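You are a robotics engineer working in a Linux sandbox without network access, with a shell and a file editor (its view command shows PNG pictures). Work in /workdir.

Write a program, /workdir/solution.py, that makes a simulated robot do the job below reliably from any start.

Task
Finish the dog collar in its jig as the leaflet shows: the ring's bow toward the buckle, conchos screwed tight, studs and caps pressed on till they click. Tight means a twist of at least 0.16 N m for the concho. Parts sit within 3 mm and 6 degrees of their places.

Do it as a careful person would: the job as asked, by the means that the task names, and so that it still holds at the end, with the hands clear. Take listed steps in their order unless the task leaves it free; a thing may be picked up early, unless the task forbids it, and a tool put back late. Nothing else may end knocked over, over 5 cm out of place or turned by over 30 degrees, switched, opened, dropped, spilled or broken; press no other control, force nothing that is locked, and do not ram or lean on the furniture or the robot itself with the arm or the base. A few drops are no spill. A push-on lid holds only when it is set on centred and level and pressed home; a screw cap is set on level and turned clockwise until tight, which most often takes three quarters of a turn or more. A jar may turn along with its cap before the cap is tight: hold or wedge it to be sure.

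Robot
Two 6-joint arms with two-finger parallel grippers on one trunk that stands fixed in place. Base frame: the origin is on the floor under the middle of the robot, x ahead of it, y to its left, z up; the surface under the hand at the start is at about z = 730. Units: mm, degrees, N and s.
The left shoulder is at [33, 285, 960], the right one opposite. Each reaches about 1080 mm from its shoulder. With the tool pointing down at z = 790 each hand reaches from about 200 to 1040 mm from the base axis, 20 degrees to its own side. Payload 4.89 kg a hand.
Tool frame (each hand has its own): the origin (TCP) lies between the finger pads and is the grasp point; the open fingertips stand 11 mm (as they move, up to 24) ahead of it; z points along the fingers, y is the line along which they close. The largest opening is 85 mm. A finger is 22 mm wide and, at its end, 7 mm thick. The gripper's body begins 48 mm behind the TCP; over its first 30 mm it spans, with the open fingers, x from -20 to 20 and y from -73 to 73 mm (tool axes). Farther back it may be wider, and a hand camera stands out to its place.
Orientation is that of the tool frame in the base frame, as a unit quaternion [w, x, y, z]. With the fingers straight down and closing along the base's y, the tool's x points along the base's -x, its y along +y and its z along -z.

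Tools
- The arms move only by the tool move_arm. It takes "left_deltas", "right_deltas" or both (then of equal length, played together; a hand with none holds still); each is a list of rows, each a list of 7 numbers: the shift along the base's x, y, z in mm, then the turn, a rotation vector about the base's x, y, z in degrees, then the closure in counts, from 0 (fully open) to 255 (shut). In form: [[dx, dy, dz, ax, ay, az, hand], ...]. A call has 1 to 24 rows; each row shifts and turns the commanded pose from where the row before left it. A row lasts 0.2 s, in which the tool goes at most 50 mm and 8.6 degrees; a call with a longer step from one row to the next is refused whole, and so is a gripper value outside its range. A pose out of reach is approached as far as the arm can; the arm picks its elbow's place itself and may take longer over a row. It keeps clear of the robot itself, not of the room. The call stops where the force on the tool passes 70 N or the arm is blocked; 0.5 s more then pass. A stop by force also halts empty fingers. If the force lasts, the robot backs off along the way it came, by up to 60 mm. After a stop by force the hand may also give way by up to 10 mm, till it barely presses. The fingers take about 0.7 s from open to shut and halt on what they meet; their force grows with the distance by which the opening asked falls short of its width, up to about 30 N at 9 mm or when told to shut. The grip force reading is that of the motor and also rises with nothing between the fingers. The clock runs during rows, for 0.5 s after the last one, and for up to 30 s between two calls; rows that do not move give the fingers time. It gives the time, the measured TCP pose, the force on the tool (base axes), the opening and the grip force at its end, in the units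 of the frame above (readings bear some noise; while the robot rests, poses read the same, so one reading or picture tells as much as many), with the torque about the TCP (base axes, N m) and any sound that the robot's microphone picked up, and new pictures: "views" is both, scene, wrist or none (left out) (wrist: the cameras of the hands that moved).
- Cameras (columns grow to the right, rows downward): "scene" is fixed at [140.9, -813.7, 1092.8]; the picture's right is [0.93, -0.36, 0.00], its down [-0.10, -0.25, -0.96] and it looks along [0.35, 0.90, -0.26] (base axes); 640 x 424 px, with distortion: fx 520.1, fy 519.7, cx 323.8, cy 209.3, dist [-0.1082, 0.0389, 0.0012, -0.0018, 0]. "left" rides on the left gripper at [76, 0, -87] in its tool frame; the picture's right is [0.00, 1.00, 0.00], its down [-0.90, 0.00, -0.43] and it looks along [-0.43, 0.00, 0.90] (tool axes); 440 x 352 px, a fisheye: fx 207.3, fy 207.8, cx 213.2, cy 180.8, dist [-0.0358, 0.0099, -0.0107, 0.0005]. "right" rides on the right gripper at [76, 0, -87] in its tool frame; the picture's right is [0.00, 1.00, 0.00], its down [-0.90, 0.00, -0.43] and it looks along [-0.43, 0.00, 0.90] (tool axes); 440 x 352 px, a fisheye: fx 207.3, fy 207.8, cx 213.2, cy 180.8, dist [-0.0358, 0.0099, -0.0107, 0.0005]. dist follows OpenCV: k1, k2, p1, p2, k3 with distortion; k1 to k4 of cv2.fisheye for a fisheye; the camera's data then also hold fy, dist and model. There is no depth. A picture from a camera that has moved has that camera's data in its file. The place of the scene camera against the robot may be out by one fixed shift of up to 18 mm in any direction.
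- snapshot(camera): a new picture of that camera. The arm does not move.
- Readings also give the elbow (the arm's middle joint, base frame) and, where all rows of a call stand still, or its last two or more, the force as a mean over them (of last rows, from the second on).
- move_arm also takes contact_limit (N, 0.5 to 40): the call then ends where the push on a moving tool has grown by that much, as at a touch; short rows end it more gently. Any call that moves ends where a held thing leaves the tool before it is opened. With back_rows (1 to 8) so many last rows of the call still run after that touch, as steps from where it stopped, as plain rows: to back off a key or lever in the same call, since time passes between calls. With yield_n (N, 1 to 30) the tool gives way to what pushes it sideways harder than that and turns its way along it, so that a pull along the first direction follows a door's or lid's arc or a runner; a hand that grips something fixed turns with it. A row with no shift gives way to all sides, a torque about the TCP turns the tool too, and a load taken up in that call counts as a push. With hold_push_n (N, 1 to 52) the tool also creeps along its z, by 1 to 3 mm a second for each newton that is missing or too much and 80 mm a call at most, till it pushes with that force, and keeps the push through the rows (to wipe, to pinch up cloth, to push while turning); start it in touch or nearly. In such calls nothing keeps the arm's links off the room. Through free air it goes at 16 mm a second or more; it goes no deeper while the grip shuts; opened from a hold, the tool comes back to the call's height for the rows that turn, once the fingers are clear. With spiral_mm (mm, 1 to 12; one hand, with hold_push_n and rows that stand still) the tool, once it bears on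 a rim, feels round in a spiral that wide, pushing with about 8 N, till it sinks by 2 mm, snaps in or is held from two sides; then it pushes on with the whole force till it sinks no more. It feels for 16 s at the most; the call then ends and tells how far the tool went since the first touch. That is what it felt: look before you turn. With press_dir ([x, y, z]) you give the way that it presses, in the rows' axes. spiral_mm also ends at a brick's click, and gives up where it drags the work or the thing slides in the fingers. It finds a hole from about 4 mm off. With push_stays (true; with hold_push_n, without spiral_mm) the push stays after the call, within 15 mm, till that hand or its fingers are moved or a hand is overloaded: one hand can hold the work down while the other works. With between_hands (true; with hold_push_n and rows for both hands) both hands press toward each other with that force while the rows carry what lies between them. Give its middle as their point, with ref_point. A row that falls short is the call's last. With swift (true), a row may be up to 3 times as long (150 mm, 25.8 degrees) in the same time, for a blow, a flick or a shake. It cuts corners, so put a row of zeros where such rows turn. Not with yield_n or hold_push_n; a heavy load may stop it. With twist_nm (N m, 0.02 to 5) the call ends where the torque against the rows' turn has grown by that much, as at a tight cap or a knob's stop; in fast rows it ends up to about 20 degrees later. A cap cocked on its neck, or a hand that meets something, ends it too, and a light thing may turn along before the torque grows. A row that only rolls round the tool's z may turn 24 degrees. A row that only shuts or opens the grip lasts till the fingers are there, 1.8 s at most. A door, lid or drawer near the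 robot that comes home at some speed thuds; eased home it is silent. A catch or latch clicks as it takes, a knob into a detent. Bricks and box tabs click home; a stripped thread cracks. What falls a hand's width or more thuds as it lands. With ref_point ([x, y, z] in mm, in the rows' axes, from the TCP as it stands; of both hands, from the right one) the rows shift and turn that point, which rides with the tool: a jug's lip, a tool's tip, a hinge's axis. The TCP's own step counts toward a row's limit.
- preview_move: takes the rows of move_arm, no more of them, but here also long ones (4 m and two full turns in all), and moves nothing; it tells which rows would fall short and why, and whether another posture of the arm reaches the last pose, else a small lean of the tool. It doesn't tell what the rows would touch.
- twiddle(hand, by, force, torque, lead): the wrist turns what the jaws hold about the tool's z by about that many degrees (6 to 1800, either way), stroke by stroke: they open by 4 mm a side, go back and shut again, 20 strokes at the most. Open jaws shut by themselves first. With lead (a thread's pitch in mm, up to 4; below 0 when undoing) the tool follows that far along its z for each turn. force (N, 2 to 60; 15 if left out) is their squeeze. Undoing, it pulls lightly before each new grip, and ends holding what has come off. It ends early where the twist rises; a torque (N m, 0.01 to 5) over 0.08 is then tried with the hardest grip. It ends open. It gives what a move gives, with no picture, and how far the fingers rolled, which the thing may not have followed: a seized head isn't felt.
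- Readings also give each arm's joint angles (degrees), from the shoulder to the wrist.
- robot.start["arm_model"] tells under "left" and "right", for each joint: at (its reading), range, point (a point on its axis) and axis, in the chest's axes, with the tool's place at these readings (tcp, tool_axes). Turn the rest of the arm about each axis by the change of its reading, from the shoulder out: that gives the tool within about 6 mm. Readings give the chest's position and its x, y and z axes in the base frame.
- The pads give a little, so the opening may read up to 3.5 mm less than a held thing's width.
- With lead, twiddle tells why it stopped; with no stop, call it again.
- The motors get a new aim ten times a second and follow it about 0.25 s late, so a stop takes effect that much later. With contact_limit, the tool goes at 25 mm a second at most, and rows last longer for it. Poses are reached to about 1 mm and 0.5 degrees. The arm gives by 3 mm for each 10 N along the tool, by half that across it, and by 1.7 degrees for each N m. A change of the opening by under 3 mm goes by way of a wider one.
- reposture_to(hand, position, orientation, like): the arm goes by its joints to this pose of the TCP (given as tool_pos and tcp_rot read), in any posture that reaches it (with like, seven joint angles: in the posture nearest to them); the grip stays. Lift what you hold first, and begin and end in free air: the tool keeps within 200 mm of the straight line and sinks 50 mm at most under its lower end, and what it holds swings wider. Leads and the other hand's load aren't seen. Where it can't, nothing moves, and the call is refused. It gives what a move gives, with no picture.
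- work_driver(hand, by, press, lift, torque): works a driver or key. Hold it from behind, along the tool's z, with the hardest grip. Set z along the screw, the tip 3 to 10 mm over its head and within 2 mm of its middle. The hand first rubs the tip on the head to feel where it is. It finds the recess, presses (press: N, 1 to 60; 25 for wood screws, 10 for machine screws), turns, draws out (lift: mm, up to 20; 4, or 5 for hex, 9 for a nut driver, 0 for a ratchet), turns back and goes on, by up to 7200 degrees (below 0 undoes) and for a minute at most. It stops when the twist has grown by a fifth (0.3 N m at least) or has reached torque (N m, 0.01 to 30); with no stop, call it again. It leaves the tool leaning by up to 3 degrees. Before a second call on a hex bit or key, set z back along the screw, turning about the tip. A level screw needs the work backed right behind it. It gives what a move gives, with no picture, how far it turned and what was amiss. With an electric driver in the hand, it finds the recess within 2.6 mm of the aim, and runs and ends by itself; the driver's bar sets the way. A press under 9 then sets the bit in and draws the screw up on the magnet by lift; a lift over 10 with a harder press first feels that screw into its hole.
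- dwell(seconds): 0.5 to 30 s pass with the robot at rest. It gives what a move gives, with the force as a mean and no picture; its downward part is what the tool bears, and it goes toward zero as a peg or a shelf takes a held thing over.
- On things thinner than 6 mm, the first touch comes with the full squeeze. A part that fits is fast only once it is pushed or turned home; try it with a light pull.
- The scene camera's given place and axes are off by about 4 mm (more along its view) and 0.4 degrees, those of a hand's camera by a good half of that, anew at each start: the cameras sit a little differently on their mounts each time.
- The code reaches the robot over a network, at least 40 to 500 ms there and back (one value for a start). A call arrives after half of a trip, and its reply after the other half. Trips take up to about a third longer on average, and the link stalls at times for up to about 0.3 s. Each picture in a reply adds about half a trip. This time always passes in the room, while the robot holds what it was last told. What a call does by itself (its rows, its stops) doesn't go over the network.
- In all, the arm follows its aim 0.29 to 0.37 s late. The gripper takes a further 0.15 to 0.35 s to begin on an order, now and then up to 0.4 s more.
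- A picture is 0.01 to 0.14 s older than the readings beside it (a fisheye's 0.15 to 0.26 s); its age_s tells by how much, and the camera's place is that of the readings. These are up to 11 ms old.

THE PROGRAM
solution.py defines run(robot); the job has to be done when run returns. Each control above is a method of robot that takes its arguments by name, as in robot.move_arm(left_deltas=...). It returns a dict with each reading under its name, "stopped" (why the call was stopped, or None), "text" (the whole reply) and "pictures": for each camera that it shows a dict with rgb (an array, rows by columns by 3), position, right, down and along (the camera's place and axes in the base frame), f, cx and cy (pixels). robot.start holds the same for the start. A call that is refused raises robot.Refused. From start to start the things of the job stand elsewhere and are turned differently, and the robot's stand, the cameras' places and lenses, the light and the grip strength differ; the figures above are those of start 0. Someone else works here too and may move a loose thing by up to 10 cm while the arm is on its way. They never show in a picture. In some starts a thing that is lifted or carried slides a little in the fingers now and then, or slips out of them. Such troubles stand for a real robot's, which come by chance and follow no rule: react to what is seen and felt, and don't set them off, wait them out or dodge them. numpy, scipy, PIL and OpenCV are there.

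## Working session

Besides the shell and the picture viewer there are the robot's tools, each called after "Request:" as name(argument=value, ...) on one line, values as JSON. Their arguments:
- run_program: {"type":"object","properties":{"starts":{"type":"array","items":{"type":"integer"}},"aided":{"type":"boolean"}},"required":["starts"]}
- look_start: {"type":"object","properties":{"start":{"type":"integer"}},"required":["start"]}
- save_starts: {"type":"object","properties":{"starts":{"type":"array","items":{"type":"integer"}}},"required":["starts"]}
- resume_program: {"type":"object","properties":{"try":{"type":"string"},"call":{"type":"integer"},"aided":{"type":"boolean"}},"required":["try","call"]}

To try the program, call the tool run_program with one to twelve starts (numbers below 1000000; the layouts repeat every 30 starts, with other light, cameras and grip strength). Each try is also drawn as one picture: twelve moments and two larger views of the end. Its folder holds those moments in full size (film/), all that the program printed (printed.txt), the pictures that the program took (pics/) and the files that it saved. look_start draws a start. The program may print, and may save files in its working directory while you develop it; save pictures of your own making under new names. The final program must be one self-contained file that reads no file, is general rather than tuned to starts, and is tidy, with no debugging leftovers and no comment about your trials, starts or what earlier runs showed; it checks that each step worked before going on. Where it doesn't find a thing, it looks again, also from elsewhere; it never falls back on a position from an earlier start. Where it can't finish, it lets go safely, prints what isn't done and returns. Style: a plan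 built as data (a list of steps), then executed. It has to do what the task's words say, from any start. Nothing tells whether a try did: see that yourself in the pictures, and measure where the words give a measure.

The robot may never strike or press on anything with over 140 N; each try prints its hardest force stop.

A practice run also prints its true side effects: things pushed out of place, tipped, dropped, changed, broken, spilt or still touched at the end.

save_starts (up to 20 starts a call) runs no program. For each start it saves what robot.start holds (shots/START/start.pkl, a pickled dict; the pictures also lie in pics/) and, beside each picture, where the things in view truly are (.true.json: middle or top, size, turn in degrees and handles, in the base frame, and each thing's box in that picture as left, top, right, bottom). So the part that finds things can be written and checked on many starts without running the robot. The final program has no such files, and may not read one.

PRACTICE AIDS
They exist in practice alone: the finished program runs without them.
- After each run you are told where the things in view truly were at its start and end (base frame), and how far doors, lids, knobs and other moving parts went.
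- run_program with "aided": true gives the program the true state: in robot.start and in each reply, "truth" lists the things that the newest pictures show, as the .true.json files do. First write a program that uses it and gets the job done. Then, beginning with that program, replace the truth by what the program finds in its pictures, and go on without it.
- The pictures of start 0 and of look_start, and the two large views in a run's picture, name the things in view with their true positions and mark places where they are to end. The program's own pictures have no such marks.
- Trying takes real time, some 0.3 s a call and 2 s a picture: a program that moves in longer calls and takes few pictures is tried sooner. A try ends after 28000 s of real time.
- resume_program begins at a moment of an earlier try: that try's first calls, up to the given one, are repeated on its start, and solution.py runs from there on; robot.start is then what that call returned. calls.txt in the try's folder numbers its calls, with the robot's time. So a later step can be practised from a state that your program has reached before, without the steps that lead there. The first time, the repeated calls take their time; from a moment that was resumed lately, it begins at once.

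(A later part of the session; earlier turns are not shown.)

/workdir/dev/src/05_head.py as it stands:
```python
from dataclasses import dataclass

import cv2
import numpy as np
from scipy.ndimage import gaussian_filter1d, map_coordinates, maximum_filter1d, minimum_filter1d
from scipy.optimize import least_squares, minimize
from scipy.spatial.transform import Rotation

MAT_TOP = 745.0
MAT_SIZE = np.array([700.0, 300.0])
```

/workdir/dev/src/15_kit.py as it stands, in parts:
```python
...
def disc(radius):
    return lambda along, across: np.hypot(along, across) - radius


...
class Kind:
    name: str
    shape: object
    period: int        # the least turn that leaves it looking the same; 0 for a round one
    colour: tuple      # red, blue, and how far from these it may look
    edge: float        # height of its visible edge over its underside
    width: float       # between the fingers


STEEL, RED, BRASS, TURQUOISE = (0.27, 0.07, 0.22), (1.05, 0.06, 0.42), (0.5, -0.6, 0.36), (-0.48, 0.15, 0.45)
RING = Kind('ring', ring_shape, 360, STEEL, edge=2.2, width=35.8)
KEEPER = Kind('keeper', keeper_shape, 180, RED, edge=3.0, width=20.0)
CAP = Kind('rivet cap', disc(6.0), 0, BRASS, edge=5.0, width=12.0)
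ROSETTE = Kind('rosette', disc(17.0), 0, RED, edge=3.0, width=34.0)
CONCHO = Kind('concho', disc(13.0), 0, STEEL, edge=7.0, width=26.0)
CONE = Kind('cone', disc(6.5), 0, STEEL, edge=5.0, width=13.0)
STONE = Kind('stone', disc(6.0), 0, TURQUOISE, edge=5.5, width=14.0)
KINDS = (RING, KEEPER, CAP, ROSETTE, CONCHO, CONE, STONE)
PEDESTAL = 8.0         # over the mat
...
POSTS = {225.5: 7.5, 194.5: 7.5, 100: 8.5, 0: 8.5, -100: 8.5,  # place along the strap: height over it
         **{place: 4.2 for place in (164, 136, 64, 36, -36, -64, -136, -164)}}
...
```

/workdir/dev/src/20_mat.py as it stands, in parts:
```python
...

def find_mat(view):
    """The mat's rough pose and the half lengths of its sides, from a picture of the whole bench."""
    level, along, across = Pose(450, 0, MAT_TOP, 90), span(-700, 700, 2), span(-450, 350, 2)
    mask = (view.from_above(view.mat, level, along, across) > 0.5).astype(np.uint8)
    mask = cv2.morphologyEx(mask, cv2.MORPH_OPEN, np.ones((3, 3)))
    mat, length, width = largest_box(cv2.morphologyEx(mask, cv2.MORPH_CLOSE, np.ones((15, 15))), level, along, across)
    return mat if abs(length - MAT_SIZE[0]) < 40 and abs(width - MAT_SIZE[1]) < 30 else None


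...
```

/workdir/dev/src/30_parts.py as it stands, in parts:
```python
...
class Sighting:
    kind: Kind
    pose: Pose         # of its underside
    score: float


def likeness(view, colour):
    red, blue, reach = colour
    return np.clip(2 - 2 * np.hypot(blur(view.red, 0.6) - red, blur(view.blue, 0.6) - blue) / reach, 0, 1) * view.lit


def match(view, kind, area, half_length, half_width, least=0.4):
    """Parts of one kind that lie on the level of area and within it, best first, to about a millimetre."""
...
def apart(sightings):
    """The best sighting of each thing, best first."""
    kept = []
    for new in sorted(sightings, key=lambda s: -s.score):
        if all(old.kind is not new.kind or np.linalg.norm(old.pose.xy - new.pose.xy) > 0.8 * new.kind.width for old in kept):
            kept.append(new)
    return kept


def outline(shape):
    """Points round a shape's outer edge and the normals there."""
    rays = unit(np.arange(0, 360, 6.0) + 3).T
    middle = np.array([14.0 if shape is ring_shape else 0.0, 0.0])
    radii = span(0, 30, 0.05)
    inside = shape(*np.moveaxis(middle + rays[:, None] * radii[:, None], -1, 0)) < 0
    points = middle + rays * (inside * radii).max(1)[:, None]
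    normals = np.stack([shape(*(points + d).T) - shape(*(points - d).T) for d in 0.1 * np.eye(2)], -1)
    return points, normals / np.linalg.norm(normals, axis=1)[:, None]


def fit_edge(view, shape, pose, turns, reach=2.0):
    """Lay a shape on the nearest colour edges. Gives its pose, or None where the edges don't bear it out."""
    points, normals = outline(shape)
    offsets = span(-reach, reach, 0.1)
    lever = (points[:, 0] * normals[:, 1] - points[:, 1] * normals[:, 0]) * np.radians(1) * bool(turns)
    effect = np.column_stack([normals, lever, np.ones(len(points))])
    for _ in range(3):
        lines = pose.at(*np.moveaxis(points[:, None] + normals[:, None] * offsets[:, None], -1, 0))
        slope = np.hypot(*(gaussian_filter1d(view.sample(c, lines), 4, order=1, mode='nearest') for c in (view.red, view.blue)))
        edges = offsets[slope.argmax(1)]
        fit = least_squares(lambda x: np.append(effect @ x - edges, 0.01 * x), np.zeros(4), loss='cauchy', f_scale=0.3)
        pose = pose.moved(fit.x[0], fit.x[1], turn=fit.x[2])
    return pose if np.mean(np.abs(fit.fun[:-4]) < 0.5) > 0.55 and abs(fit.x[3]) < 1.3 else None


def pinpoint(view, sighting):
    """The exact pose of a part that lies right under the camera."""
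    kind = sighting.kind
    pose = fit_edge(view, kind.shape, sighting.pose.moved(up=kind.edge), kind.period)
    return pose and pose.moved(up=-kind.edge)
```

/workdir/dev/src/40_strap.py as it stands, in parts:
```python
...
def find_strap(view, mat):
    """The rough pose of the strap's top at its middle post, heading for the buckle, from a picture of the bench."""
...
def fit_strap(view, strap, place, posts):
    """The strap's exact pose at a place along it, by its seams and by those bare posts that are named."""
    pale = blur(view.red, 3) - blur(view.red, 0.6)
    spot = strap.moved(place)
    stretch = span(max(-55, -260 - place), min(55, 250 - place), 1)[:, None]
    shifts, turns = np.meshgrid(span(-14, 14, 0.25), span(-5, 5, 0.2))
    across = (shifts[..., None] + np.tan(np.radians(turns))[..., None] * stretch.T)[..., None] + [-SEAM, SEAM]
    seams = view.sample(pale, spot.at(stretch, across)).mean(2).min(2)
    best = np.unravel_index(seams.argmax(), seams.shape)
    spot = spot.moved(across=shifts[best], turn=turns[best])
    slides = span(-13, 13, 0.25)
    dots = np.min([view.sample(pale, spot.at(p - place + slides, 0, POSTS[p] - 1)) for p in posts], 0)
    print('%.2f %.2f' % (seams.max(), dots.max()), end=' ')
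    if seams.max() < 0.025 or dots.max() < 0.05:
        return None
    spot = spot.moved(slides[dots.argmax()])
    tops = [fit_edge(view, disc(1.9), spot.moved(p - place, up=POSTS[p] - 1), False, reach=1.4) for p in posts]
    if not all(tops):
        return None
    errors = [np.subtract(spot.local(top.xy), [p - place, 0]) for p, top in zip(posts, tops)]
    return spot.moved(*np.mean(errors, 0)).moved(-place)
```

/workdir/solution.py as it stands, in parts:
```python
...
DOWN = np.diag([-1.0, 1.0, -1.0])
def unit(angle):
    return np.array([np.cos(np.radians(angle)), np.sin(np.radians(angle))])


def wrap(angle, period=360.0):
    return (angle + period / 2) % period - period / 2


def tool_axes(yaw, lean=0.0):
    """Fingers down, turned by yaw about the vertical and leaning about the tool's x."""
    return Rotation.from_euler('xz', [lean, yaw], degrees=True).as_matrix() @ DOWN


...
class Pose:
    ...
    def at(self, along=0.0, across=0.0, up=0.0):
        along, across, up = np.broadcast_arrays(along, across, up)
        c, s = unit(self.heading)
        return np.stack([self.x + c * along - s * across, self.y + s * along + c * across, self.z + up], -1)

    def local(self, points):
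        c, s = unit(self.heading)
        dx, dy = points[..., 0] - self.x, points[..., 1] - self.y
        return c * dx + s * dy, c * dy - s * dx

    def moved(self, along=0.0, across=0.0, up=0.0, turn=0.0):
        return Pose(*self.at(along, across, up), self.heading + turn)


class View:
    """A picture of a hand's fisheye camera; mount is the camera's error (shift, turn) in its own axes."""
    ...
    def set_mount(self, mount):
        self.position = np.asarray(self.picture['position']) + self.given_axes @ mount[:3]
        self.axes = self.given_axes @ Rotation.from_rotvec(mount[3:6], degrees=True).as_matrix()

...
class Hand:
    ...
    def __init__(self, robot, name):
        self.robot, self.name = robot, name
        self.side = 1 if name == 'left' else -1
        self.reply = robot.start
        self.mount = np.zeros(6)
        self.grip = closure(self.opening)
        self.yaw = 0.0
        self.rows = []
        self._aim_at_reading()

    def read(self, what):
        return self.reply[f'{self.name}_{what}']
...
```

```bash
cd /workdir/dev; cat > src/50_hand.py <<'E'

# ---------------------------------------------------------------- arms

CAMERA_OUT = 76.0


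class Trouble(Exception):
    """A step did not work out."""


class Slipped(Trouble):
    """The part left the fingers."""


def fingertip_reach(opening):
    """How far the fingertips stand ahead of the TCP."""
    return np.sqrt(57.5 ** 2 - (opening / 2 - 5.7) ** 2) - 33.17


def closure(opening):
    return float(np.interp(opening, [0, 8.1, 18, 28, 38.6, 48.8, 58.7, 72, 85], [255, 230, 200, 170, 140, 110, 80, 40, 0]))


class Hand:
    """One arm. Moves are queued as rows, which are steps from the commanded pose, so it keeps track of that."""

    def __init__(self, robot, name):
        self.robot, self.name = robot, name
        self.side = 1 if name == 'left' else -1
        self.reply = robot.start
        self.mount, self.mat_top = np.zeros(6), None
        self.flipped = False
        self.grip = closure(self.opening)
        self.holding = None
        self.heard = ''
        self.yaw = 0.0
        self.rows = []
        self._aim_at_reading()

    # readings

    def read(self, what):
        return self.reply[f'{self.name}_{what}']

    @property
    def position(self):
        return np.array(self.read('tool_pos'), float)

    @property
    def axes(self):
        w, x, y, z = self.read('tcp_rot')
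        return Rotation.from_quat([x, y, z, w]).as_matrix()

    @property
    def opening(self):
        return self.read('gripper_width')

    @property
    def force(self):
        return np.array(self.reply.get(f'{self.name}_mean force', self.read('ft_force')), float)

    @property
    def wrist_turn(self):
        """The last joint, counted the same way round as the yaw."""
        return self.side * self.read('joint angles')[6]

    def point(self, in_tool):
        return self.position + self.axes @ in_tool

    def _aim_at_reading(self):
        self.aim, self.aim_axes = self.position, self.axes
        self.yaw += wrap(np.degrees(np.arctan2(-self.axes[0, 1], self.axes[1, 1])) - self.yaw)
        self.lean = 0.0
        self.readings = 1

    # queueing

    def _row(self, position, axes):
        turn = Rotation.from_matrix(axes @ self.aim_axes.T).as_rotvec(degrees=True)
        self.rows.append([*map(float, position - self.aim), *map(float, turn), self.grip])
        self.aim, self.aim_axes = position, axes

    def to(self, xy=None, z=None, yaw=None, lean=0.0, step=None):
        """A straight move: in even rows of the length step, or else eased, as the arm then ends nearer its aim."""
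        start, yaw0, lean0 = self.aim, self.yaw, self.lean
        shift = np.array([*(start[:2] if xy is None else xy[:2]), start[2] if z is None else z]) - start
        self.yaw, self.lean = yaw0 if yaw is None else yaw, lean
        askew = Rotation.from_matrix(self.aim_axes @ tool_axes(yaw0, lean0).T).as_rotvec()
        angle = abs(self.yaw - yaw0) + abs(lean - lean0) + np.degrees(np.linalg.norm(askew))
        length = np.linalg.norm(shift)
        count = int(np.ceil(max(1, angle / 8.4, length / step if step else max(length / 25.5, np.sqrt(length / 2.2)))))
        for k in np.arange(1, count + 1) / count:
            gone = k if step else k ** 3 * (10 - 15 * k + 6 * k * k)
            axes = tool_axes(yaw0 + k * (self.yaw - yaw0), lean0 + k * (lean - lean0))
            self._row(start + gone * shift, Rotation.from_rotvec(askew * (1 - k)).as_matrix() @ axes)
        return self

    def roll(self, by, step=23.5):
        """A turn about the tool's own axis, anticlockwise as seen from above."""
        count = int(np.ceil(abs(by) / step))
        for _ in range(count):
            self._row(self.aim, self.aim_axes @ Rotation.from_euler('z', -by / count, degrees=True).as_matrix())
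        self.yaw += by
        return self

    def wait(self, rows=1):
        for _ in range(rows):
            self._row(self.aim, self.aim_axes)
        return self

    def jaws(self, opening):
        """The opening for the rows queued from here on."""
        self.grip = closure(opening)
        return self

    def within_range(self, yaw):
        """That yaw, give or take whole turns, which leaves the last joint farthest from its stops."""
        turn = self.wrist_turn + self.yaw - self.yaw_at_reading
        return self.yaw + wrap(turn + yaw - self.yaw) - turn

    # acting

    def go(self, **options):
        """Play the queued rows, the last call with these options. Tells whether one of the options stopped it."""
        rows, self.rows = self.rows, []
        while rows:
            first = len(rows) - 24 if 24 < len(rows) <= 48 else 24
            batch, rows = rows[:first], rows[first:]
            self.reply = self.robot.move_arm(**{f'{self.name}_deltas': batch}, **({} if rows else options))
            self.heard += self.reply.get('heard') or ''
            if self.reply['stopped']:
                break
        strayed = np.linalg.norm(self.position - self.aim) > 5 + np.linalg.norm(self.force)
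        if self.reply['stopped'] or strayed or 'hold_push_n' in options:
            self._aim_at_reading()
        elif np.linalg.norm(self.force) < 1.5:
            self.readings = min(self.readings + 1, 10)
            self.aim = self.aim + (self.position - self.aim) / self.readings
        self.yaw_at_reading = self.yaw
        if self.holding and self.opening < 0.6 * self.holding.kind.width:
            name, self.holding = self.holding.kind.name, None
            raise Slipped(f'the {name} slipped out of the fingers')
        if (self.reply['stopped'] or strayed) and (rows or not options.keys() - {'views'}):
            raise Trouble(f'the {self.name} arm did not get there: {self.reply["stopped"] or "out of reach"}')
        return bool(self.reply['stopped'])

    def look(self):
        """Play the queued rows and take a picture once the hand is at rest."""
        self.wait(2).go(views='wrist')
        picture = self.reply['pictures'].get(self.name) or self.robot.snapshot(camera=self.name)['pictures'][self.name]
        return View(picture, self.mount)

    def settle(self, in_tool, xy, within):
        """Play the queued rows, then nudge the hand sideways until this point of the tool stands over xy."""
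        self.wait().go()
        for _ in range(4):
            miss = xy - self.point(in_tool)[:2]
            if np.linalg.norm(miss) < within:
                break
            self.to(self.aim[:2] + 0.7 * miss).wait().go()

    # The wrist has two postures: the plain one reaches far, the flipped one reaches close to the arm's base.

    def wrists_for(self, xy, yaw):
        """The postures (flipped or not) in which the hand can both look down at a spot and work on it."""
        stands = np.array([xy, xy + CAMERA_OUT * unit(yaw)])
        own, other = (np.linalg.norm(stands - [60, 420 * side], axis=1) for side in (self.side, -self.side))
        reach = {False: (298, 870), True: (195, 560)}
        return [flipped for flipped, (near, far) in reach.items() if near < own.min() and own.max() < far and other.min() > 315]

    def set_wrist(self, flipped):
        if flipped == self.flipped:
            return
        spot, yaw = [440.0, 400.0 * self.side, 920.0], self.within_range(-90 * self.side)
        self.to(z=max(self.aim[2], 850)).to(spot, spot[2], yaw).go()
        x, y, z, w = map(float, Rotation.from_matrix(tool_axes(yaw)).as_quat())
        like = [-17, 18, 0, 104, -58, -90, 73] if flipped else [-17, 0, 0, 130, 125, 90, -107]
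        self.reply = self.robot.reposture_to(hand=self.name, position=spot, orientation=[w, x, y, z], like=like)
        self.flipped = self.read('joint angles')[5] < 0
        self._aim_at_reading()
        self.yaw_at_reading = self.yaw

    def park(self):
        self.set_wrist(False)
        self.to(z=1100).to([450, 480 * self.side]).go()
E
python3 - <<'E'
s=open('/workdir/dev/src/50_hand.py').read()
s=s.replace("""        self.yaw = 0.0
        self.rows = []
        self._aim_at_reading()
""","""        self.yaw = 0.0
        self.rows = []
        self._aim_at_reading()
        self.yaw_at_reading = self.yaw
""")
open('/workdir/dev/src/50_hand.py','w').write(s)
s=open('/workdir/dev/src/40_strap.py').read()
s=s.replace("    print('%.2f %.2f' % (seams.max(), dots.max()), end=' ')\n","")
open('/workdir/dev/src/40_strap.py','w').write(s)
s=open('/workdir/dev/src/30_parts.py').read()
s=s.replace('''        if all(old.kind is not new.kind or np.linalg.norm(old.pose.xy - new.pose.xy) > 0.8 * new.kind.width for old in kept):
''','''        if all(np.linalg.norm(old.middle - new.middle) > (old.kind.width + new.kind.width) / 2 - 2 for old in kept):
''')
s=s.replace('''    score: float

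''','''    score: float

    @property
    def middle(self):
        return self.pose.at(self.kind.middle)[:2]

''',1)
s=s.replace("def outline(shape):","def outline(shape, middle):").replace("    middle = np.array([14.0 if shape is ring_shape else 0.0, 0.0])\n","    middle = np.array([middle, 0.0])\n")
s=s.replace("def fit_edge(view, shape, pose, turns, reach=2.0):","def fit_edge(view, kind, pose, reach=2.0):").replace("outline(shape)\n","outline(kind.shape, kind.middle)\n").replace("bool(turns)","bool(kind.period)")
s=s.replace("fit_edge(view, kind.shape, sighting.pose.moved(up=kind.edge), kind.period)","fit_edge(view, kind, sighting.pose.moved(up=kind.edge))")
open('/workdir/dev/src/30_parts.py','w').write(s)
s=open('/workdir/dev/src/40_strap.py').read()
s=s.replace("fit_edge(view, disc(1.9), spot.moved(p - place, up=POSTS[p] - 1), False, reach=1.4)","fit_edge(view, POST, spot.moved(p - place, up=POSTS[p] - 1), reach=1.4)")
open('/workdir/dev/src/40_strap.py','w').write(s)
s=open('/workdir/dev/src/15_kit.py').read()
s=s.replace("    width: float       # between the fingers\n","    width: float       # between the fingers\n    middle: float = 0  # along it, from its origin\n")
s=s.replace("width=35.8)","width=35.8, middle=14.0)").replace("KINDS =","POST = Kind('post', disc(1.9), 0, STEEL, edge=0.0, width=3.8)\nKINDS =")
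open('/workdir/dev/src/15_kit.py','w').write(s)
E
cat > src/60_job.py <<'E'

# ---------------------------------------------------------------- the plan


@dataclass(frozen=True)
class Step:
    kind: Kind
    place: float       # along the strap, from its middle post toward the buckle
    posts: tuple       # the bare posts that show the place
    seat: float        # the part's underside over the strap, when it is home
    finish: str        # lay, press or screw
    tips: float        # the fingertips over the part's underside
    shift: float = 0   # the fingers' middle from the part's origin, toward the buckle

    def __str__(self):
        return f'{self.kind.name} at {self.place:+g} mm'


RIVETS = (225.5, 194.5)
PLAN = [
    Step(RING, 210, RIVETS, 0.0, 'lay', tips=-0.5, shift=10),
    Step(KEEPER, 210, RIVETS, 0.0, 'lay', tips=3.5),
    Step(CAP, 225.5, (225.5,), 2.6, 'press', tips=2.2, shift=3.5),
    Step(CAP, 194.5, (194.5,), 2.6, 'press', tips=1.5, shift=-3.5),
    *[Step(ROSETTE, place, (place,), 0.0, 'lay', tips=-2.0) for place in (100, 0, -100)],
    *[Step(CONCHO, place, (place,), 3.0, 'screw', tips=1.0) for place in (100, 0, -100)],
    *[Step(CONE, place, (place,), 0.0, 'press', tips=1.3) for place in (164, 36, -36, -164)],
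    *[Step(STONE, place, (place,), 0.0, 'press', tips=1.3) for place in (136, 64, -64, -136)],
]

# ---------------------------------------------------------------- doing it

TRAVEL = 70.0          # the TCP over the mat, between places and for close looks
TIGHT = 0.24           # N m; the task asks for 0.16


@dataclass
class Hold:
    kind: Kind
    origin: np.ndarray  # the middle of its underside in the tool's frame
    turn: float         # its heading less the hand's yaw


class Job:
    def __init__(self, robot):
        self.hands = [Hand(robot, 'left'), Hand(robot, 'right')]
        self.hand = self.hands[0]
        self.mat = self.strap = None
        self.loose = []
        self.done = []

    # getting to know the bench

    def set_up(self):
        self.hands[1].park()
        self.hand.to(z=1100)
        overview = self.overview()
        views = self.calibrate()
        overview.set_mount(self.hand.mount)
        self.find_work(overview)
        self.loose = self.parts_in(views[:2])

    def overview(self):
        hand = self.hand
        for xy in ((420, 0), (470, 120), (470, -120), (520, 0)):
            view = hand.to(xy, 1050, hand.within_range(0)).look()
            if self.find_work(view):
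                return view
        raise Trouble('the mat with the jig is not in sight')

    def find_work(self, view):
        mat = find_mat(view, self.hand.mat_top or MAT_TOP)
        strap = mat and find_strap(view, mat)
        if strap:
            self.mat, self.strap = mat, strap
        return bool(strap)

    def calibrate(self):
        """Find how the camera sits on the hand, and the mat's height, from views of the mat's grid."""
        hand, views = self.hand, []
        side = hand.side
        stands = [(15, 150, 115, 0, 0), (15, -150, 115, 0, 0), (-40, 30, 90, 90, 0),
                  (-40, -60, 90, -90, 25), (-40, -60, 90, -90, -25), (-40, 0, TRAVEL, -90, 0)]
        for aside in (0, 40):
            for x, y, up, yaw, lean in stands:
                if abs(side * yaw - hand.yaw) > 60:
                    hand.to(z=hand.aim[2]).roll(side * yaw - hand.yaw)
                views.append(hand.to(self.mat.xy + [x, side * (y + aside)], self.mat.z + up, side * yaw, side * lean).look())
            mount, top, scatter = calibrate(views, self.mat)
            if scatter < 0.3:
                hand.mount, hand.mat_top = mount, top
                self.use_heights()
                return views
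        raise Trouble(f'the {hand.name} camera could not be set up on the grid')

    def use_heights(self):
        rise = self.hand.mat_top - self.mat.z
        for pose in (self.mat, self.strap, *(part.pose for part in self.loose)):
            pose.z += rise

    def parts_in(self, views):
        found = []
        for view in views:
            area = self.mat.moved(np.clip(self.mat.local(view.position)[0], -170, 170), up=PEDESTAL)
            found += [part for kind in KINDS for part in match(view, kind, area, 195, 160, least=0.45)]
        return [part for part in apart(found) if not self.is_fitted(part)]

    def is_fitted(self, part):
        along, across = self.strap.local(part.pose.xy)
        if along > 255 and abs(across) < 35:
            return True
        return any(np.hypot(along - step.place, across) < 12 + step.kind.middle for step in self.done)

    def survey(self):
        """Look the whole mat over again."""
        hand = self.hand
        hand.set_wrist(False)
        hand.to(z=self.mat.z + 115)
        views = [hand.to(self.mat.xy + [15, y * hand.side], yaw=hand.within_range(0)).look() for y in (150, -150)]
        self.loose = self.parts_in(views)

    # who does what

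    def grip_yaw(self, hand, heading):
        """The fingers close across the heading, with the camera toward the hand's own side."""
        return -90 * hand.side + wrap(heading + 90 * hand.side, 180)

    def ways(self, part, step):
        """Each way of bringing a part to its place: cost, hand, and the wrist's posture at either end."""
        target = self.strap.moved(step.place)
        heading = part.pose.heading if step.kind.period else target.heading
        for hand in self.hands:
            yaw = self.grip_yaw(hand, heading)
            for first in hand.wrists_for(part.middle, yaw):
                for then in hand.wrists_for(target.xy, yaw + wrap(target.heading - heading, step.kind.period or 180)):
                    cost = 3 * (hand is not self.hand) + (first != hand.flipped) + 20 * (first != then)
                    yield cost + np.sum((part.middle - target.xy) ** 2) / 1e6, hand, first, then

    def choose(self, step):
        """The part for this step and the way to bring it, such that the later ones of its kind go well too."""
        steps = [step] + [s for s in PLAN if s.kind is step.kind and s is not step and s not in self.done]
        parts = [part for part in self.loose if part.kind is step.kind][:len(steps)]
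        best = [[min(self.ways(part, s), key=lambda way: way[0], default=(1e3,)) for part in parts] for s in steps[:len(parts)]]
        if not parts:
            raise Trouble(f'no loose {step.kind.name} is in sight')
        index = linear_sum_assignment([[way[0] for way in row] for row in best])[1][0]
        if len(best[0][index]) == 1:
            raise Trouble(f'the {step.kind.name} is out of reach')
        return parts[index], *best[0][index][1:]

    def take_over(self, hand):
        if hand is not self.hand:
            self.hand.park()
            self.hand = hand
            hand.to(self.mat.xy + [15, 250 * hand.side], 1000)
            if hand.mat_top is None:
                self.calibrate()
            self.use_heights()

    def look_down_at(self, xy, yaw):
        """A picture from right over a spot, where its height makes no difference."""
        hand = self.hand
        yaw, level = hand.within_range(yaw), self.mat.z + TRAVEL
        if hand.aim[2] < level - 5:
            hand.to(z=level)
        if abs(yaw - hand.yaw) > 45:
            hand.roll(yaw - hand.yaw)
        return hand.to(xy + CAMERA_OUT * unit(yaw), level, yaw).look()

    # picking

    def locate(self, part):
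        """The exact pose of a loose part, from right over it."""
        kind = part.kind
        for _ in range(3):
            yaw = self.grip_yaw(self.hand, part.pose.heading if kind.period else self.strap.heading)
            view = self.look_down_at(part.middle, yaw)
            near = match(view, kind, part.pose, 30, 30, least=0.5)
            if not near:
                break
            part.pose = near[0].pose
            pose = pinpoint(view, part)
            if pose and np.linalg.norm(part.middle - view.position[:2]) < 6:
                part.pose = pose
                if not kind.period:
                    part.pose.heading = self.strap.heading
                return
        raise Trouble(f'the {kind.name} is not where it was seen')

    def pick(self, part, step):
        hand, kind = self.hand, step.kind
        hand.jaws(kind.width + 10)
        self.locate(part)
        yaw = hand.within_range(self.grip_yaw(hand, part.pose.heading))
        spot = part.pose.at(step.shift)[:2]
        view = hand.to(spot, yaw=yaw).look()
        seen = match(view, kind, part.pose, 16, 16, least=0.3)
        note('hover', [(s.score, *part.pose.local(s.pose.xy)) for s in seen[:2]])
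        tips = np.array([0, 0, fingertip_reach(kind.width)])
        low = part.pose.z + step.tips + tips[2]
        hand.to(z=low + 16).settle(tips, spot, 0.8)
        if hand.to(z=low, step=3).wait().go(contact_limit=4):
            raise Trouble(f'the fingers met something on the way down to the {kind.name}')
        hand.settle(tips, spot, 0.7)
        hand.jaws(0).wait().go()
        if abs(hand.opening - kind.width + 1) > 2.5:
            raise Trouble(f'the fingers closed to {hand.opening:.1f} mm on the {kind.name}')
        origin = hand.axes.T @ (part.pose.at() - hand.position)
        note('origin', origin)
        hand.holding = Hold(kind, origin * [1, 0, 1], 180 * round((part.pose.heading - yaw) / 180))
        self.loose.remove(part)
        hand.to(z=low + 12, step=4)

    # placing

    def locate_place(self, step, yaw):
        for attempt in range(3):
            view = self.look_down_at(self.strap.at(step.place)[:2], yaw)
            strap = fit_strap(view, self.strap, step.place, step.posts)
            if strap:
                self.strap = strap
                if np.linalg.norm(strap.at(step.place)[:2] - view.position[:2]) < 6:
                    return strap.moved(step.place)
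        raise Trouble(f'the place for the {step} is not to be made out')

    def yaw_at_place(self, step):
        hand = self.hand
        if step.kind.period == 360:
            return hand.within_range(self.strap.heading - hand.holding.turn)
        return hand.within_range(self.grip_yaw(hand, self.strap.heading))

    def lower(self, height, force):
        """Down until the held part's underside is at this height or meets this force; gives the height it got to."""
        hand = self.hand
        hand.to(z=hand.aim[2] + height - hand.point(hand.holding.origin)[2], step=1.2).wait().go(contact_limit=force)
        return hand.point(hand.holding.origin)[2]

    def set_on(self, step):
        """Bring the held part down over its post, feeling round for the hole if it lands on top."""
        hand, origin = self.hand, self.hand.holding.origin
        target = self.locate_place(step, self.yaw_at_place(step))
        yaw = self.yaw_at_place(step)
        top = target.z + POSTS[step.posts[0]]
        end = target.z + step.seat + (max(-step.tips, 0) + 0.5 if step.finish == 'lay' else -1.5)
        for miss in [(0, 0), (0, 0), *(1.4 * unit(a) for a in range(0, 360, 60)), *(2.8 * unit(a) for a in range(0, 360, 30))]:
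            xy = target.at(*miss)[:2]
            above = np.array([*xy, top + 2.5]) - tool_axes(yaw) @ origin
            if hand.aim[2] < above[2]:
                hand.to(z=above[2])
            hand.to(above, yaw=yaw).to(z=above[2]).settle(origin, xy, 0.6)
            height = self.lower(end, 5)
            note('lowered', miss, height - target.z, target.local(hand.point(origin)))
            if height < top - 1.5:
                return target
        raise Trouble(f'the {step} does not go over its post')

    def press(self, step, target):
        hand = self.hand
        for force in (10, 8):
            height = self.lower(target.z + step.seat - 8, force)
            if 'snap' in hand.heard:
                return
        raise Trouble(f'the {step} did not click')

    def screw(self, step, target):
        hand = self.hand
        tips = np.array([0, 0, fingertip_reach(step.kind.width)])
        for _ in range(7):
            self.release(step.kind)
            hand.to(target.xy, target.z + step.seat + 1.8 + tips[2]).roll(165 - hand.wrist_turn).settle(tips, target.xy, 0.6)
            hand.jaws(0).wait().go()
            if abs(hand.opening - step.kind.width + 0.5) > 2.5:
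                raise Trouble(f'the fingers closed to {hand.opening:.1f} mm on the {step}')
            if hand.roll(-290).go(twist_nm=0.15):
                while hand.wrist_turn > -165:
                    twists = [hand.roll(-4).wait(2).go() or hand.read('torque')[2], hand.wait().go() or hand.read('torque')[2]]
                    if min(twists) > TIGHT:
                        return
        raise Trouble(f'the {step} does not get tight')

    def release(self, kind):
        self.hand.holding = None
        self.hand.jaws(kind.width + 8).wait().go()

    def check(self, step):
        """See from above that the part sits at its place."""
        target = self.strap.moved(step.place, up=step.seat)
        view = self.look_down_at(target.at(step.kind.middle)[:2], self.grip_yaw(self.hand, target.heading))
        near = match(view, step.kind, target, 8, 8, least=0.1)
        pose = near and pinpoint(view, near[0])
        note('check', near and near[0].score, pose and (*target.local(pose.xy), wrap(pose.heading - target.heading, step.kind.period or 1)))

    def fit(self, step):
        part, hand, first, then = self.choose(step)
        self.take_over(hand)
        hand.set_wrist(first)
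        self.pick(part, step)
        hand.set_wrist(then)
        hand.heard = ''
        target = self.set_on(step)
        if step.finish == 'press':
            self.press(step, target)
        if step.finish == 'screw':
            self.screw(step, target)
        self.release(step.kind)
        self.check(step)

    def do(self, step):
        for attempt in range(3):
            try:
                note('STEP', str(step))
                self.fit(step)
                self.done.append(step)
                return
            except Trouble as trouble:
                print(f'{step}: {trouble}')
                note('TROUBLE', str(trouble))
                self.release(step.kind)
                self.hand.to(z=self.mat.z + TRAVEL).go()
                self.survey()


def run(robot):
    job = Job(robot)
    job.set_up()
    for step in PLAN:
        job.do(step)
    job.hand.to(z=920).go()
    print('not done:', [str(s) for s in PLAN if s not in job.done])
E
sed -i 's/def find_mat(view):/def find_mat(view, top):/; s/Pose(450, 0, MAT_TOP, 90)/Pose(450, 0, top, 90)/' src/20_mat.py
sed -i 's/import least_squares, minimize/import least_squares, linear_sum_assignment/' src/05_head.py
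cat > tail.py <<'E'


# ======== development only
import sys, time, traceback
_log = open('log.txt', 'w')
_npic = [0]
def _fmt(x):
    if isinstance(x, Pose): return '<%.2f %.2f %.2f h%.1f>' % (x.x, x.y, x.z, x.heading)
    if isinstance(x, Sighting): return '%s%s %.2f' % (x.kind.name, _fmt(x.pose), x.score)
    if isinstance(x, (float, np.floating)): return '%.2f' % x
    if isinstance(x, np.ndarray) and x.ndim == 0: return '%.2f' % x
    if isinstance(x, (list, tuple, np.ndarray)): return '[' + ' '.join(_fmt(v) for v in x) + ']'
    return str(x)
def note(*a):
    _log.write('  # ' + ' '.join(_fmt(x) for x in a) + '\n'); _log.flush()
class _Spy:
    def __init__(s, r): s._r = r; s.start = r.start; s.Refused = r.Refused; s.n = 0; s.shots = []
    def __getattr__(s, name):
        f = getattr(s._r, name)
        def call(**kw):
            r = f(**kw); s.n += 1
            who = [fr.name for fr in traceback.extract_stack()[:-1] if fr.name not in ('go', 'run', '_run', 'do', 'fit', '<module>', '<listcomp>')][-3:]
            h = 'left' if 'left_deltas' in kw or kw.get('hand', kw.get('camera')) == 'left' else 'right'
            rows = kw.get(h + '_deltas')
            opt = {k: v for k, v in kw.items() if not k.endswith('deltas') and k not in ('position', 'orientation', 'like')}
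            ex = {k: v for k, v in r.items() if k not in ('time_s', 'text', 'stopped', 'pictures', 'truth', 'chest position', 'chest axes') and not k.startswith(('left_', 'right_')) and 'joints allow' not in k}
            pic = ''
            for c, p in (r.get('pictures') or {}).items():
                pic = 'PIC%d' % len(s.shots); s.shots.append(('/'.join(who), c, p))
            if h + '_tool_pos' in r:
                w, x, y, z = r[h + '_tcp_rot']; e = Rotation.from_matrix(Rotation.from_quat([x, y, z, w]).as_matrix() @ DOWN.T).as_euler('zyx', degrees=True)
                _log.write('%d %.1f %s %s n%s %s p%s e%s j6 %.0f F%s T%s w%.1f %s %s %s\n' % (s.n, r['time_s'], h[0], '/'.join(who), len(rows) if rows else name, opt or '', r[h + '_tool_pos'], np.round(e, 1).tolist(), r[h + '_joint angles'][6],
                    r.get(h + '_mean force', r[h + '_ft_force']), r[h + '_torque'], r[h + '_gripper_width'], (r['stopped'] or '')[:100], ex or '', pic))
                _log.flush()
            return r
        return call
def _spy(name):
    f = globals()[name]
    def g(*a, **k):
        r = f(*a, **k); note(name, r); return r
    globals()[name] = g
for _n in ('calibrate', 'find_strap', 'fit_strap', 'pinpoint'): _spy(_n)
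_pi = Job.parts_in
def _parts_in(self, views):
    r = _pi(self, views); note('parts', len(r), r); return r
Job.parts_in = _parts_in
_run = run
def run(robot):
    import pickle
    spy = _Spy(robot)
    try: _run(spy)
    except Exception:
        _log.write(traceback.format_exc()); raise
    finally:
        _log.close(); pickle.dump(spy.shots, open('shots.pkl', 'wb'))
E
cat > build.sh <<'E'
#!/bin/bash
cd /workdir/dev
if [ "$1" = final ]; then cat src/*.py | grep -v '^ *note(' > ../solution.py; else cat src/*.py tail.py $1 > ../solution.py; fi
python3 -m py_compile ../solution.py && wc -l ../solution.py; rm -rf ../__pycache__
E
chmod +x build.sh; ./build.sh
```

```text
933 ../solution.py
```

Request:
run_program(starts=[60,69,70,74])

```text
start 60: the program crashed; ended at 2420 s after 1509 calls; force stops 0; side effects: collar stone is still touched; picture: runs/018_start60/film.png
truly, at the start (base frame, mm): dee ring middle [340.0, 281.0, 755.0], turned -90.0 degrees; ring keeper middle [270.0, 276.0, 757.0], turned -90.0 degrees; leather rosette middle [340.0, -4.0, 754.0], turned -90.0 degrees; leather rosette middle [340.0, -74.0, 754.0], turned -90.0 degrees; leather rosette middle [340.0, -144.0, 754.0], turned -90.0 degrees; rivet cap middle [340.0, 206.0, 757.0], turned -90.0 degrees; rivet cap middle [270.0, 206.0, 757.0], turned -90.0 degrees; cone stud middle [340.0, 136.0, 759.0], turned -90.0 degrees; cone stud middle [270.0, 136.0, 759.0], turned -90.0 degrees; cone stud middle [340.0, 66.0, 759.0], turned -90.0 degrees; cone stud middle [270.0, 66.0, 759.0], turned -90.0 degrees; concho middle [270.0, -4.0, 758.0], turned -90.0 degrees; concho middle [270.0, -74.0, 758.0], turned -90.0 degrees; concho middle [270.0, -144.0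, 758.0], turned -90.0 degrees; turquoise stud middle [340.0, -214.0, 758.0], turned -90.0 degrees; turquoise stud middle [270.0, -214.0, 758.0], turned -90.0 degrees
truly, at the end (base frame, mm): dee ring middle [434.0, 222.0, 764.0], turned -91.0 degrees; ring keeper middle [434.0, 206.0, 765.0], turned -90.0 degrees; leather rosette middle [433.0, 95.0, 763.0], turned -90.0 degrees; leather rosette middle [433.0, -5.0, 763.0], turned -91.0 degrees; leather rosette middle [433.0, -105.0, 763.0], turned -90.0 degrees; rivet cap middle [434.0, 190.0, 769.0], turned -90.0 degrees; rivet cap middle [434.0, 221.0, 769.0], turned -90.0 degrees; cone stud middle [369.0, 168.0, 751.0], turned -90.0 degrees; cone stud middle [434.0, 60.0, 768.0], turned -107.0 degrees; cone stud middle [435.0, 48.0, 771.0], turned -81.0 degrees; cone stud middle [434.0, 38.0, 766.0], turned 73.0 degrees; concho middle [434.0, 96.0, 770.0], turned -124.0 degrees; concho middle [434.0, -4.0, 770.0], turned -126.0 degrees; concho middle [437.0, 14.0, 773.0], turned -86.0 degrees; turquoise stud middle [339.0, -214.0, 758.0], turned -90.0 degrees; turquoise stud middle [441.0, -401.0, 899.0], turned -90.0 degrees
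concho at +0 mm: the concho at +0 mm does not get tight
concho at +0 mm: the concho at +0 mm does not go over its post
concho at +0 mm: no loose concho is in sight
concho at -100 mm: no loose concho is in sight
concho at -100 mm: no loose concho is in sight
concho at -100 mm: no loose concho is in sight
cone at +164 mm: the cone slipped out of the fingers
cone at +164 mm: the fingers closed to 0.0 mm on the cone
cone at +164 mm: the fingers closed to 0.0 mm on the cone
cone at +36 mm: the cone at +36 mm did not click
cone at +36 mm: the cone at +36 mm did not click
cone at +36 mm: the cone at +36 mm does not go over its post
cone at -36 mm: the cone is not where it was seen
cone at -36 mm: the cone is not where it was seen
cone at -36 mm: the fingers met something on the way down to the cone
cone at -164 mm: the cone is not where it was seen
cone at -164 mm: the cone is not where it was seen
cone at -164 mm: the cone is not where it was seen
Traceback (most recent call last):
  File "solution.py", line 929, in run
    try: _run(spy)
         ~~~~^^^^^
  File "solution.py", line 876, in run
    job.do(step)
    ~~~~~~^^^^^^
  File "solution.py", line 861, in do
    self.fit(step)
    ~~~~~~~~^^^^^^
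  File "solution.py", line 847, in fit
    hand.set_wrist(then)
    ~~~~~~~~~~~~~~^^^^^^
  File "solution.py", line 542, in set_wrist
    self.reply = self.robot.reposture_to(hand=self.name, position=spot, orientation=[w, x, y, z], like=like)
                 ~~~~~~~~~~~~~~~~~~~~~~~^^^^^^^^^^^^^^^^^^^^^^^^^^^^^^^^^^^^^^^^^^^^^^^^^^^^^^^^^^^^^^^^^^^^
  File "solution.py", line 899, in call
    r = f(**kw); s.n += 1
Refused: it found no way there; nothing moved

start 69: the program ran to its end; ended at 1644 s after 909 calls; force stops 0; side effects: none; picture: runs/018_start69/film.png
truly, at the start (base frame, mm): dee ring middle [390.0, 181.0, 755.0], turned -90.0 degrees; ring keeper middle [320.0, 176.0, 757.0], turned -90.0 degrees; leather rosette middle [390.0, -104.0, 754.0], turned -90.0 degrees; leather rosette middle [390.0, -174.0, 754.0], turned -90.0 degrees; leather rosette middle [390.0, -244.0, 754.0], turned -90.0 degrees; rivet cap middle [390.0, 106.0, 757.0], turned -90.0 degrees; rivet cap middle [320.0, 106.0, 757.0], turned -90.0 degrees; cone stud middle [390.0, 36.0, 759.0], turned -90.0 degrees; cone stud middle [320.0, 36.0, 759.0], turned -90.0 degrees; cone stud middle [390.0, -34.0, 759.0], turned -90.0 degrees; cone stud middle [320.0, -34.0, 759.0], turned -90.0 degrees; concho middle [320.0, -104.0, 758.0], turned -90.0 degrees; concho middle [320.0, -174.0, 758.0], turned -90.0 degrees; concho middle [320.0, -244.0, 758.0], turned -90.0 degrees; turquoise stud middle [390.0, -314.0, 758.0], turned -90.0 degrees; turquoise stud middle [320.0, -314.0, 758.0], turned -90.0 degrees
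truly, at the end (base frame, mm): dee ring middle [487.0, 125.0, 764.0], turned -91.0 degrees; ring keeper middle [485.0, 107.0, 765.0], turned -89.0 degrees; leather rosette middle [485.0, -3.0, 763.0], turned -91.0 degrees; leather rosette middle [484.0, -103.0, 763.0], turned -92.0 degrees; leather rosette middle [485.0, -203.0, 763.0], turned -92.0 degrees; rivet cap middle [485.0, 122.0, 770.0], turned -90.0 degrees; rivet cap middle [490.0, 134.0, 768.0], turned -71.0 degrees; cone stud middle [485.0, -67.0, 768.0], turned -90.0 degrees; cone stud middle [485.0, 61.0, 768.0], turned -90.0 degrees; cone stud middle [484.0, -139.0, 768.0], turned -90.0 degrees; cone stud middle [483.0, -154.0, 766.0], turned 114.0 degrees; concho middle [485.0, -3.0, 770.0], turned -101.0 degrees; concho middle [484.0, -103.0, 770.0], turned -115.0 degrees; concho middle [484.0, -203.0, 770.0], turned -116.0 degrees; turquoise stud middle [485.0, 33.0, 767.0], turned -90.0 degrees; turquoise stud middle [484.0, -167.0, 768.0], turned -91.0 degrees
rivet cap at +225.5 mm: the rivet cap at +225.5 mm did not click
rivet cap at +225.5 mm: the rivet cap at +225.5 mm does not go over its post
rivet cap at +225.5 mm: the fingers met something on the way down to the rivet cap
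rivet cap at +194.5 mm: the fingers met something on the way down to the rivet cap
rivet cap at +194.5 mm: the fingers met something on the way down to the rivet cap
rivet cap at +194.5 mm: the fingers met something on the way down to the rivet cap
cone at -36 mm: the cone at -36 mm did not click
cone at -36 mm: the cone at -36 mm does not go over its post
cone at -36 mm: the fingers met something on the way down to the cone
cone at -164 mm: the fingers met something on the way down to the cone
cone at -164 mm: the fingers met something on the way down to the cone
cone at -164 mm: the fingers met something on the way down to the cone
stone at -64 mm: the stone at -64 mm did not click
stone at -64 mm: the fingers met something on the way down to the stone
stone at -64 mm: the fingers met something on the way down to the stone
stone at -136 mm: the stone at -136 mm did not click
stone at -136 mm: the fingers met something on the way down to the stone
stone at -136 mm: the fingers met something on the way down to the stone
not done: ['rivet cap at +225.5 mm', 'rivet cap at +194.5 mm', 'cone at -36 mm', 'cone at -164 mm', 'stone at -64 mm', 'stone at -136 mm']

start 70: the program ran to its end; ended at 911 s after 414 calls; force stops 0; side effects: none; picture: runs/018_start70/film.png
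truly, at the start (base frame, mm): dee ring middle [340.0, 381.0, 755.0], turned -90.0 degrees; ring keeper middle [270.0, 376.0, 757.0], turned -90.0 degrees; leather rosette middle [340.0, 96.0, 754.0], turned -90.0 degrees; leather rosette middle [340.0, 26.0, 754.0], turned -90.0 degrees; leather rosette middle [340.0, -44.0, 754.0], turned -90.0 degrees; rivet cap middle [340.0, 306.0, 757.0], turned -90.0 degrees; rivet cap middle [270.0, 306.0, 757.0], turned -90.0 degrees; cone stud middle [340.0, 236.0, 759.0], turned -90.0 degrees; cone stud middle [270.0, 236.0, 759.0], turned -90.0 degrees; cone stud middle [340.0, 166.0, 759.0], turned -90.0 degrees; cone stud middle [270.0, 166.0, 759.0], turned -90.0 degrees; concho middle [270.0, 96.0, 758.0], turned -90.0 degrees; concho middle [270.0, 26.0, 758.0], turned -90.0 degrees; concho middle [270.0, -44.0, 758.0], turned -90.0 degrees; turquoise stud middle [340.0, -114.0, 758.0], turned -90.0 degrees; turquoise stud middle [270.0, -114.0, 758.0], turned -90.0 degrees
truly, at the end (base frame, mm): dee ring middle [437.0, 319.0, 764.0], turned -92.0 degrees; ring keeper middle [436.0, 302.0, 765.0], turned -90.0 degrees; leather rosette middle [435.0, 192.0, 763.0], turned -91.0 degrees; leather rosette middle [435.0, 93.0, 763.0], turned -91.0 degrees; leather rosette middle [436.0, -7.0, 763.0], turned -88.0 degrees; cone stud middle [435.0, 128.0, 768.0], turned -90.0 degrees; cone stud middle [435.0, 256.0, 768.0], turned -90.0 degrees; cone stud middle [435.0, 56.0, 768.0], turned -90.0 degrees; cone stud middle [435.0, -72.0, 768.0], turned -90.0 degrees; concho middle [435.0, 192.0, 770.0], turned -107.0 degrees; concho middle [435.0, 92.0, 770.0], turned -114.0 degrees; concho middle [435.0, -8.0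, 770.0], turned -104.0 degrees; turquoise stud middle [435.0, 156.0, 767.0], turned -91.0 degrees; turquoise stud middle [435.0, 228.0, 767.0], turned -90.0 degrees; turquoise stud middle [435.0, -44.0, 767.0], turned -90.0 degrees; turquoise stud middle [435.0, 28.0, 767.0], turned -90.0 degrees
not done: []

start 74: the program crashed; ended at 1427 s after 703 calls; force stops 0; side effects: collar stone is still touched; picture: runs/018_start74/film.png
truly, at the start (base frame, mm): dee ring middle [340.0, 231.0, 755.0], turned -90.0 degrees; ring keeper middle [270.0, 226.0, 757.0], turned -90.0 degrees; leather rosette middle [340.0, -54.0, 754.0], turned -90.0 degrees; leather rosette middle [340.0, -124.0, 754.0], turned -90.0 degrees; leather rosette middle [340.0, -194.0, 754.0], turned -90.0 degrees; rivet cap middle [340.0, 156.0, 757.0], turned -90.0 degrees; rivet cap middle [270.0, 156.0, 757.0], turned -90.0 degrees; cone stud middle [340.0, 86.0, 759.0], turned -90.0 degrees; cone stud middle [270.0, 86.0, 759.0], turned -90.0 degrees; cone stud middle [340.0, 16.0, 759.0], turned -90.0 degrees; cone stud middle [270.0, 16.0, 759.0], turned -90.0 degrees; concho middle [270.0, -54.0, 758.0], turned -90.0 degrees; concho middle [270.0, -124.0, 758.0], turned -90.0 degrees; concho middle [270.0, -194.0, 758.0], turned -90.0 degrees; turquoise stud middle [340.0, -264.0, 758.0], turned -90.0 degrees; turquoise stud middle [270.0, -264.0, 758.0], turned -90.0 degrees
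truly, at the end (base frame, mm): dee ring middle [438.0, 174.0, 764.0], turned -94.0 degrees; ring keeper middle [436.0, 157.0, 765.0], turned -90.0 degrees; leather rosette middle [436.0, 47.0, 763.0], turned -91.0 degrees; leather rosette middle [436.0, -52.0, 763.0], turned -92.0 degrees; leather rosette middle [436.0, -152.0, 763.0], turned -90.0 degrees; rivet cap middle [436.0, 142.0, 769.0], turned -90.0 degrees; cone stud middle [436.0, 111.0, 768.0], turned -88.0 degrees; cone stud middle [436.0, -17.0, 768.0], turned -89.0 degrees; cone stud middle [436.0, -217.0, 768.0], turned -90.0 degrees; cone stud middle [436.0, -89.0, 768.0], turned -90.0 degrees; concho middle [436.0, 47.0, 770.0], turned -117.0 degrees; concho middle [436.0, -53.0, 770.0], turned -120.0 degrees; concho middle [436.0, -153.0, 770.0], turned -109.0 degrees; turquoise stud middle [436.0, 83.0, 767.0], turned -91.0 degrees; turquoise stud middle [440.0, -399.0, 900.0], turned -89.0 degrees; turquoise stud middle [340.0, -334.0, 758.0], turned -90.0 degrees
Traceback (most recent call last):
  File "solution.py", line 929, in run
    try: _run(spy)
         ~~~~^^^^^
  File "solution.py", line 876, in run
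    job.do(step)
    ~~~~~~^^^^^^
  File "solution.py", line 861, in do
    self.fit(step)
    ~~~~~~~~^^^^^^
  File "solution.py", line 847, in fit
    hand.set_wrist(then)
    ~~~~~~~~~~~~~~^^^^^^
  File "solution.py", line 542, in set_wrist
    self.reply = self.robot.reposture_to(hand=self.name, position=spot, orientation=[w, x, y, z], like=like)
                 ~~~~~~~~~~~~~~~~~~~~~~~^^^^^^^^^^^^^^^^^^^^^^^^^^^^^^^^^^^^^^^^^^^^^^^^^^^^^^^^^^^^^^^^^^^^
  File "solution.py", line 899, in call
    r = f(**kw); s.n += 1
Refused: it found no way there; nothing moved
```

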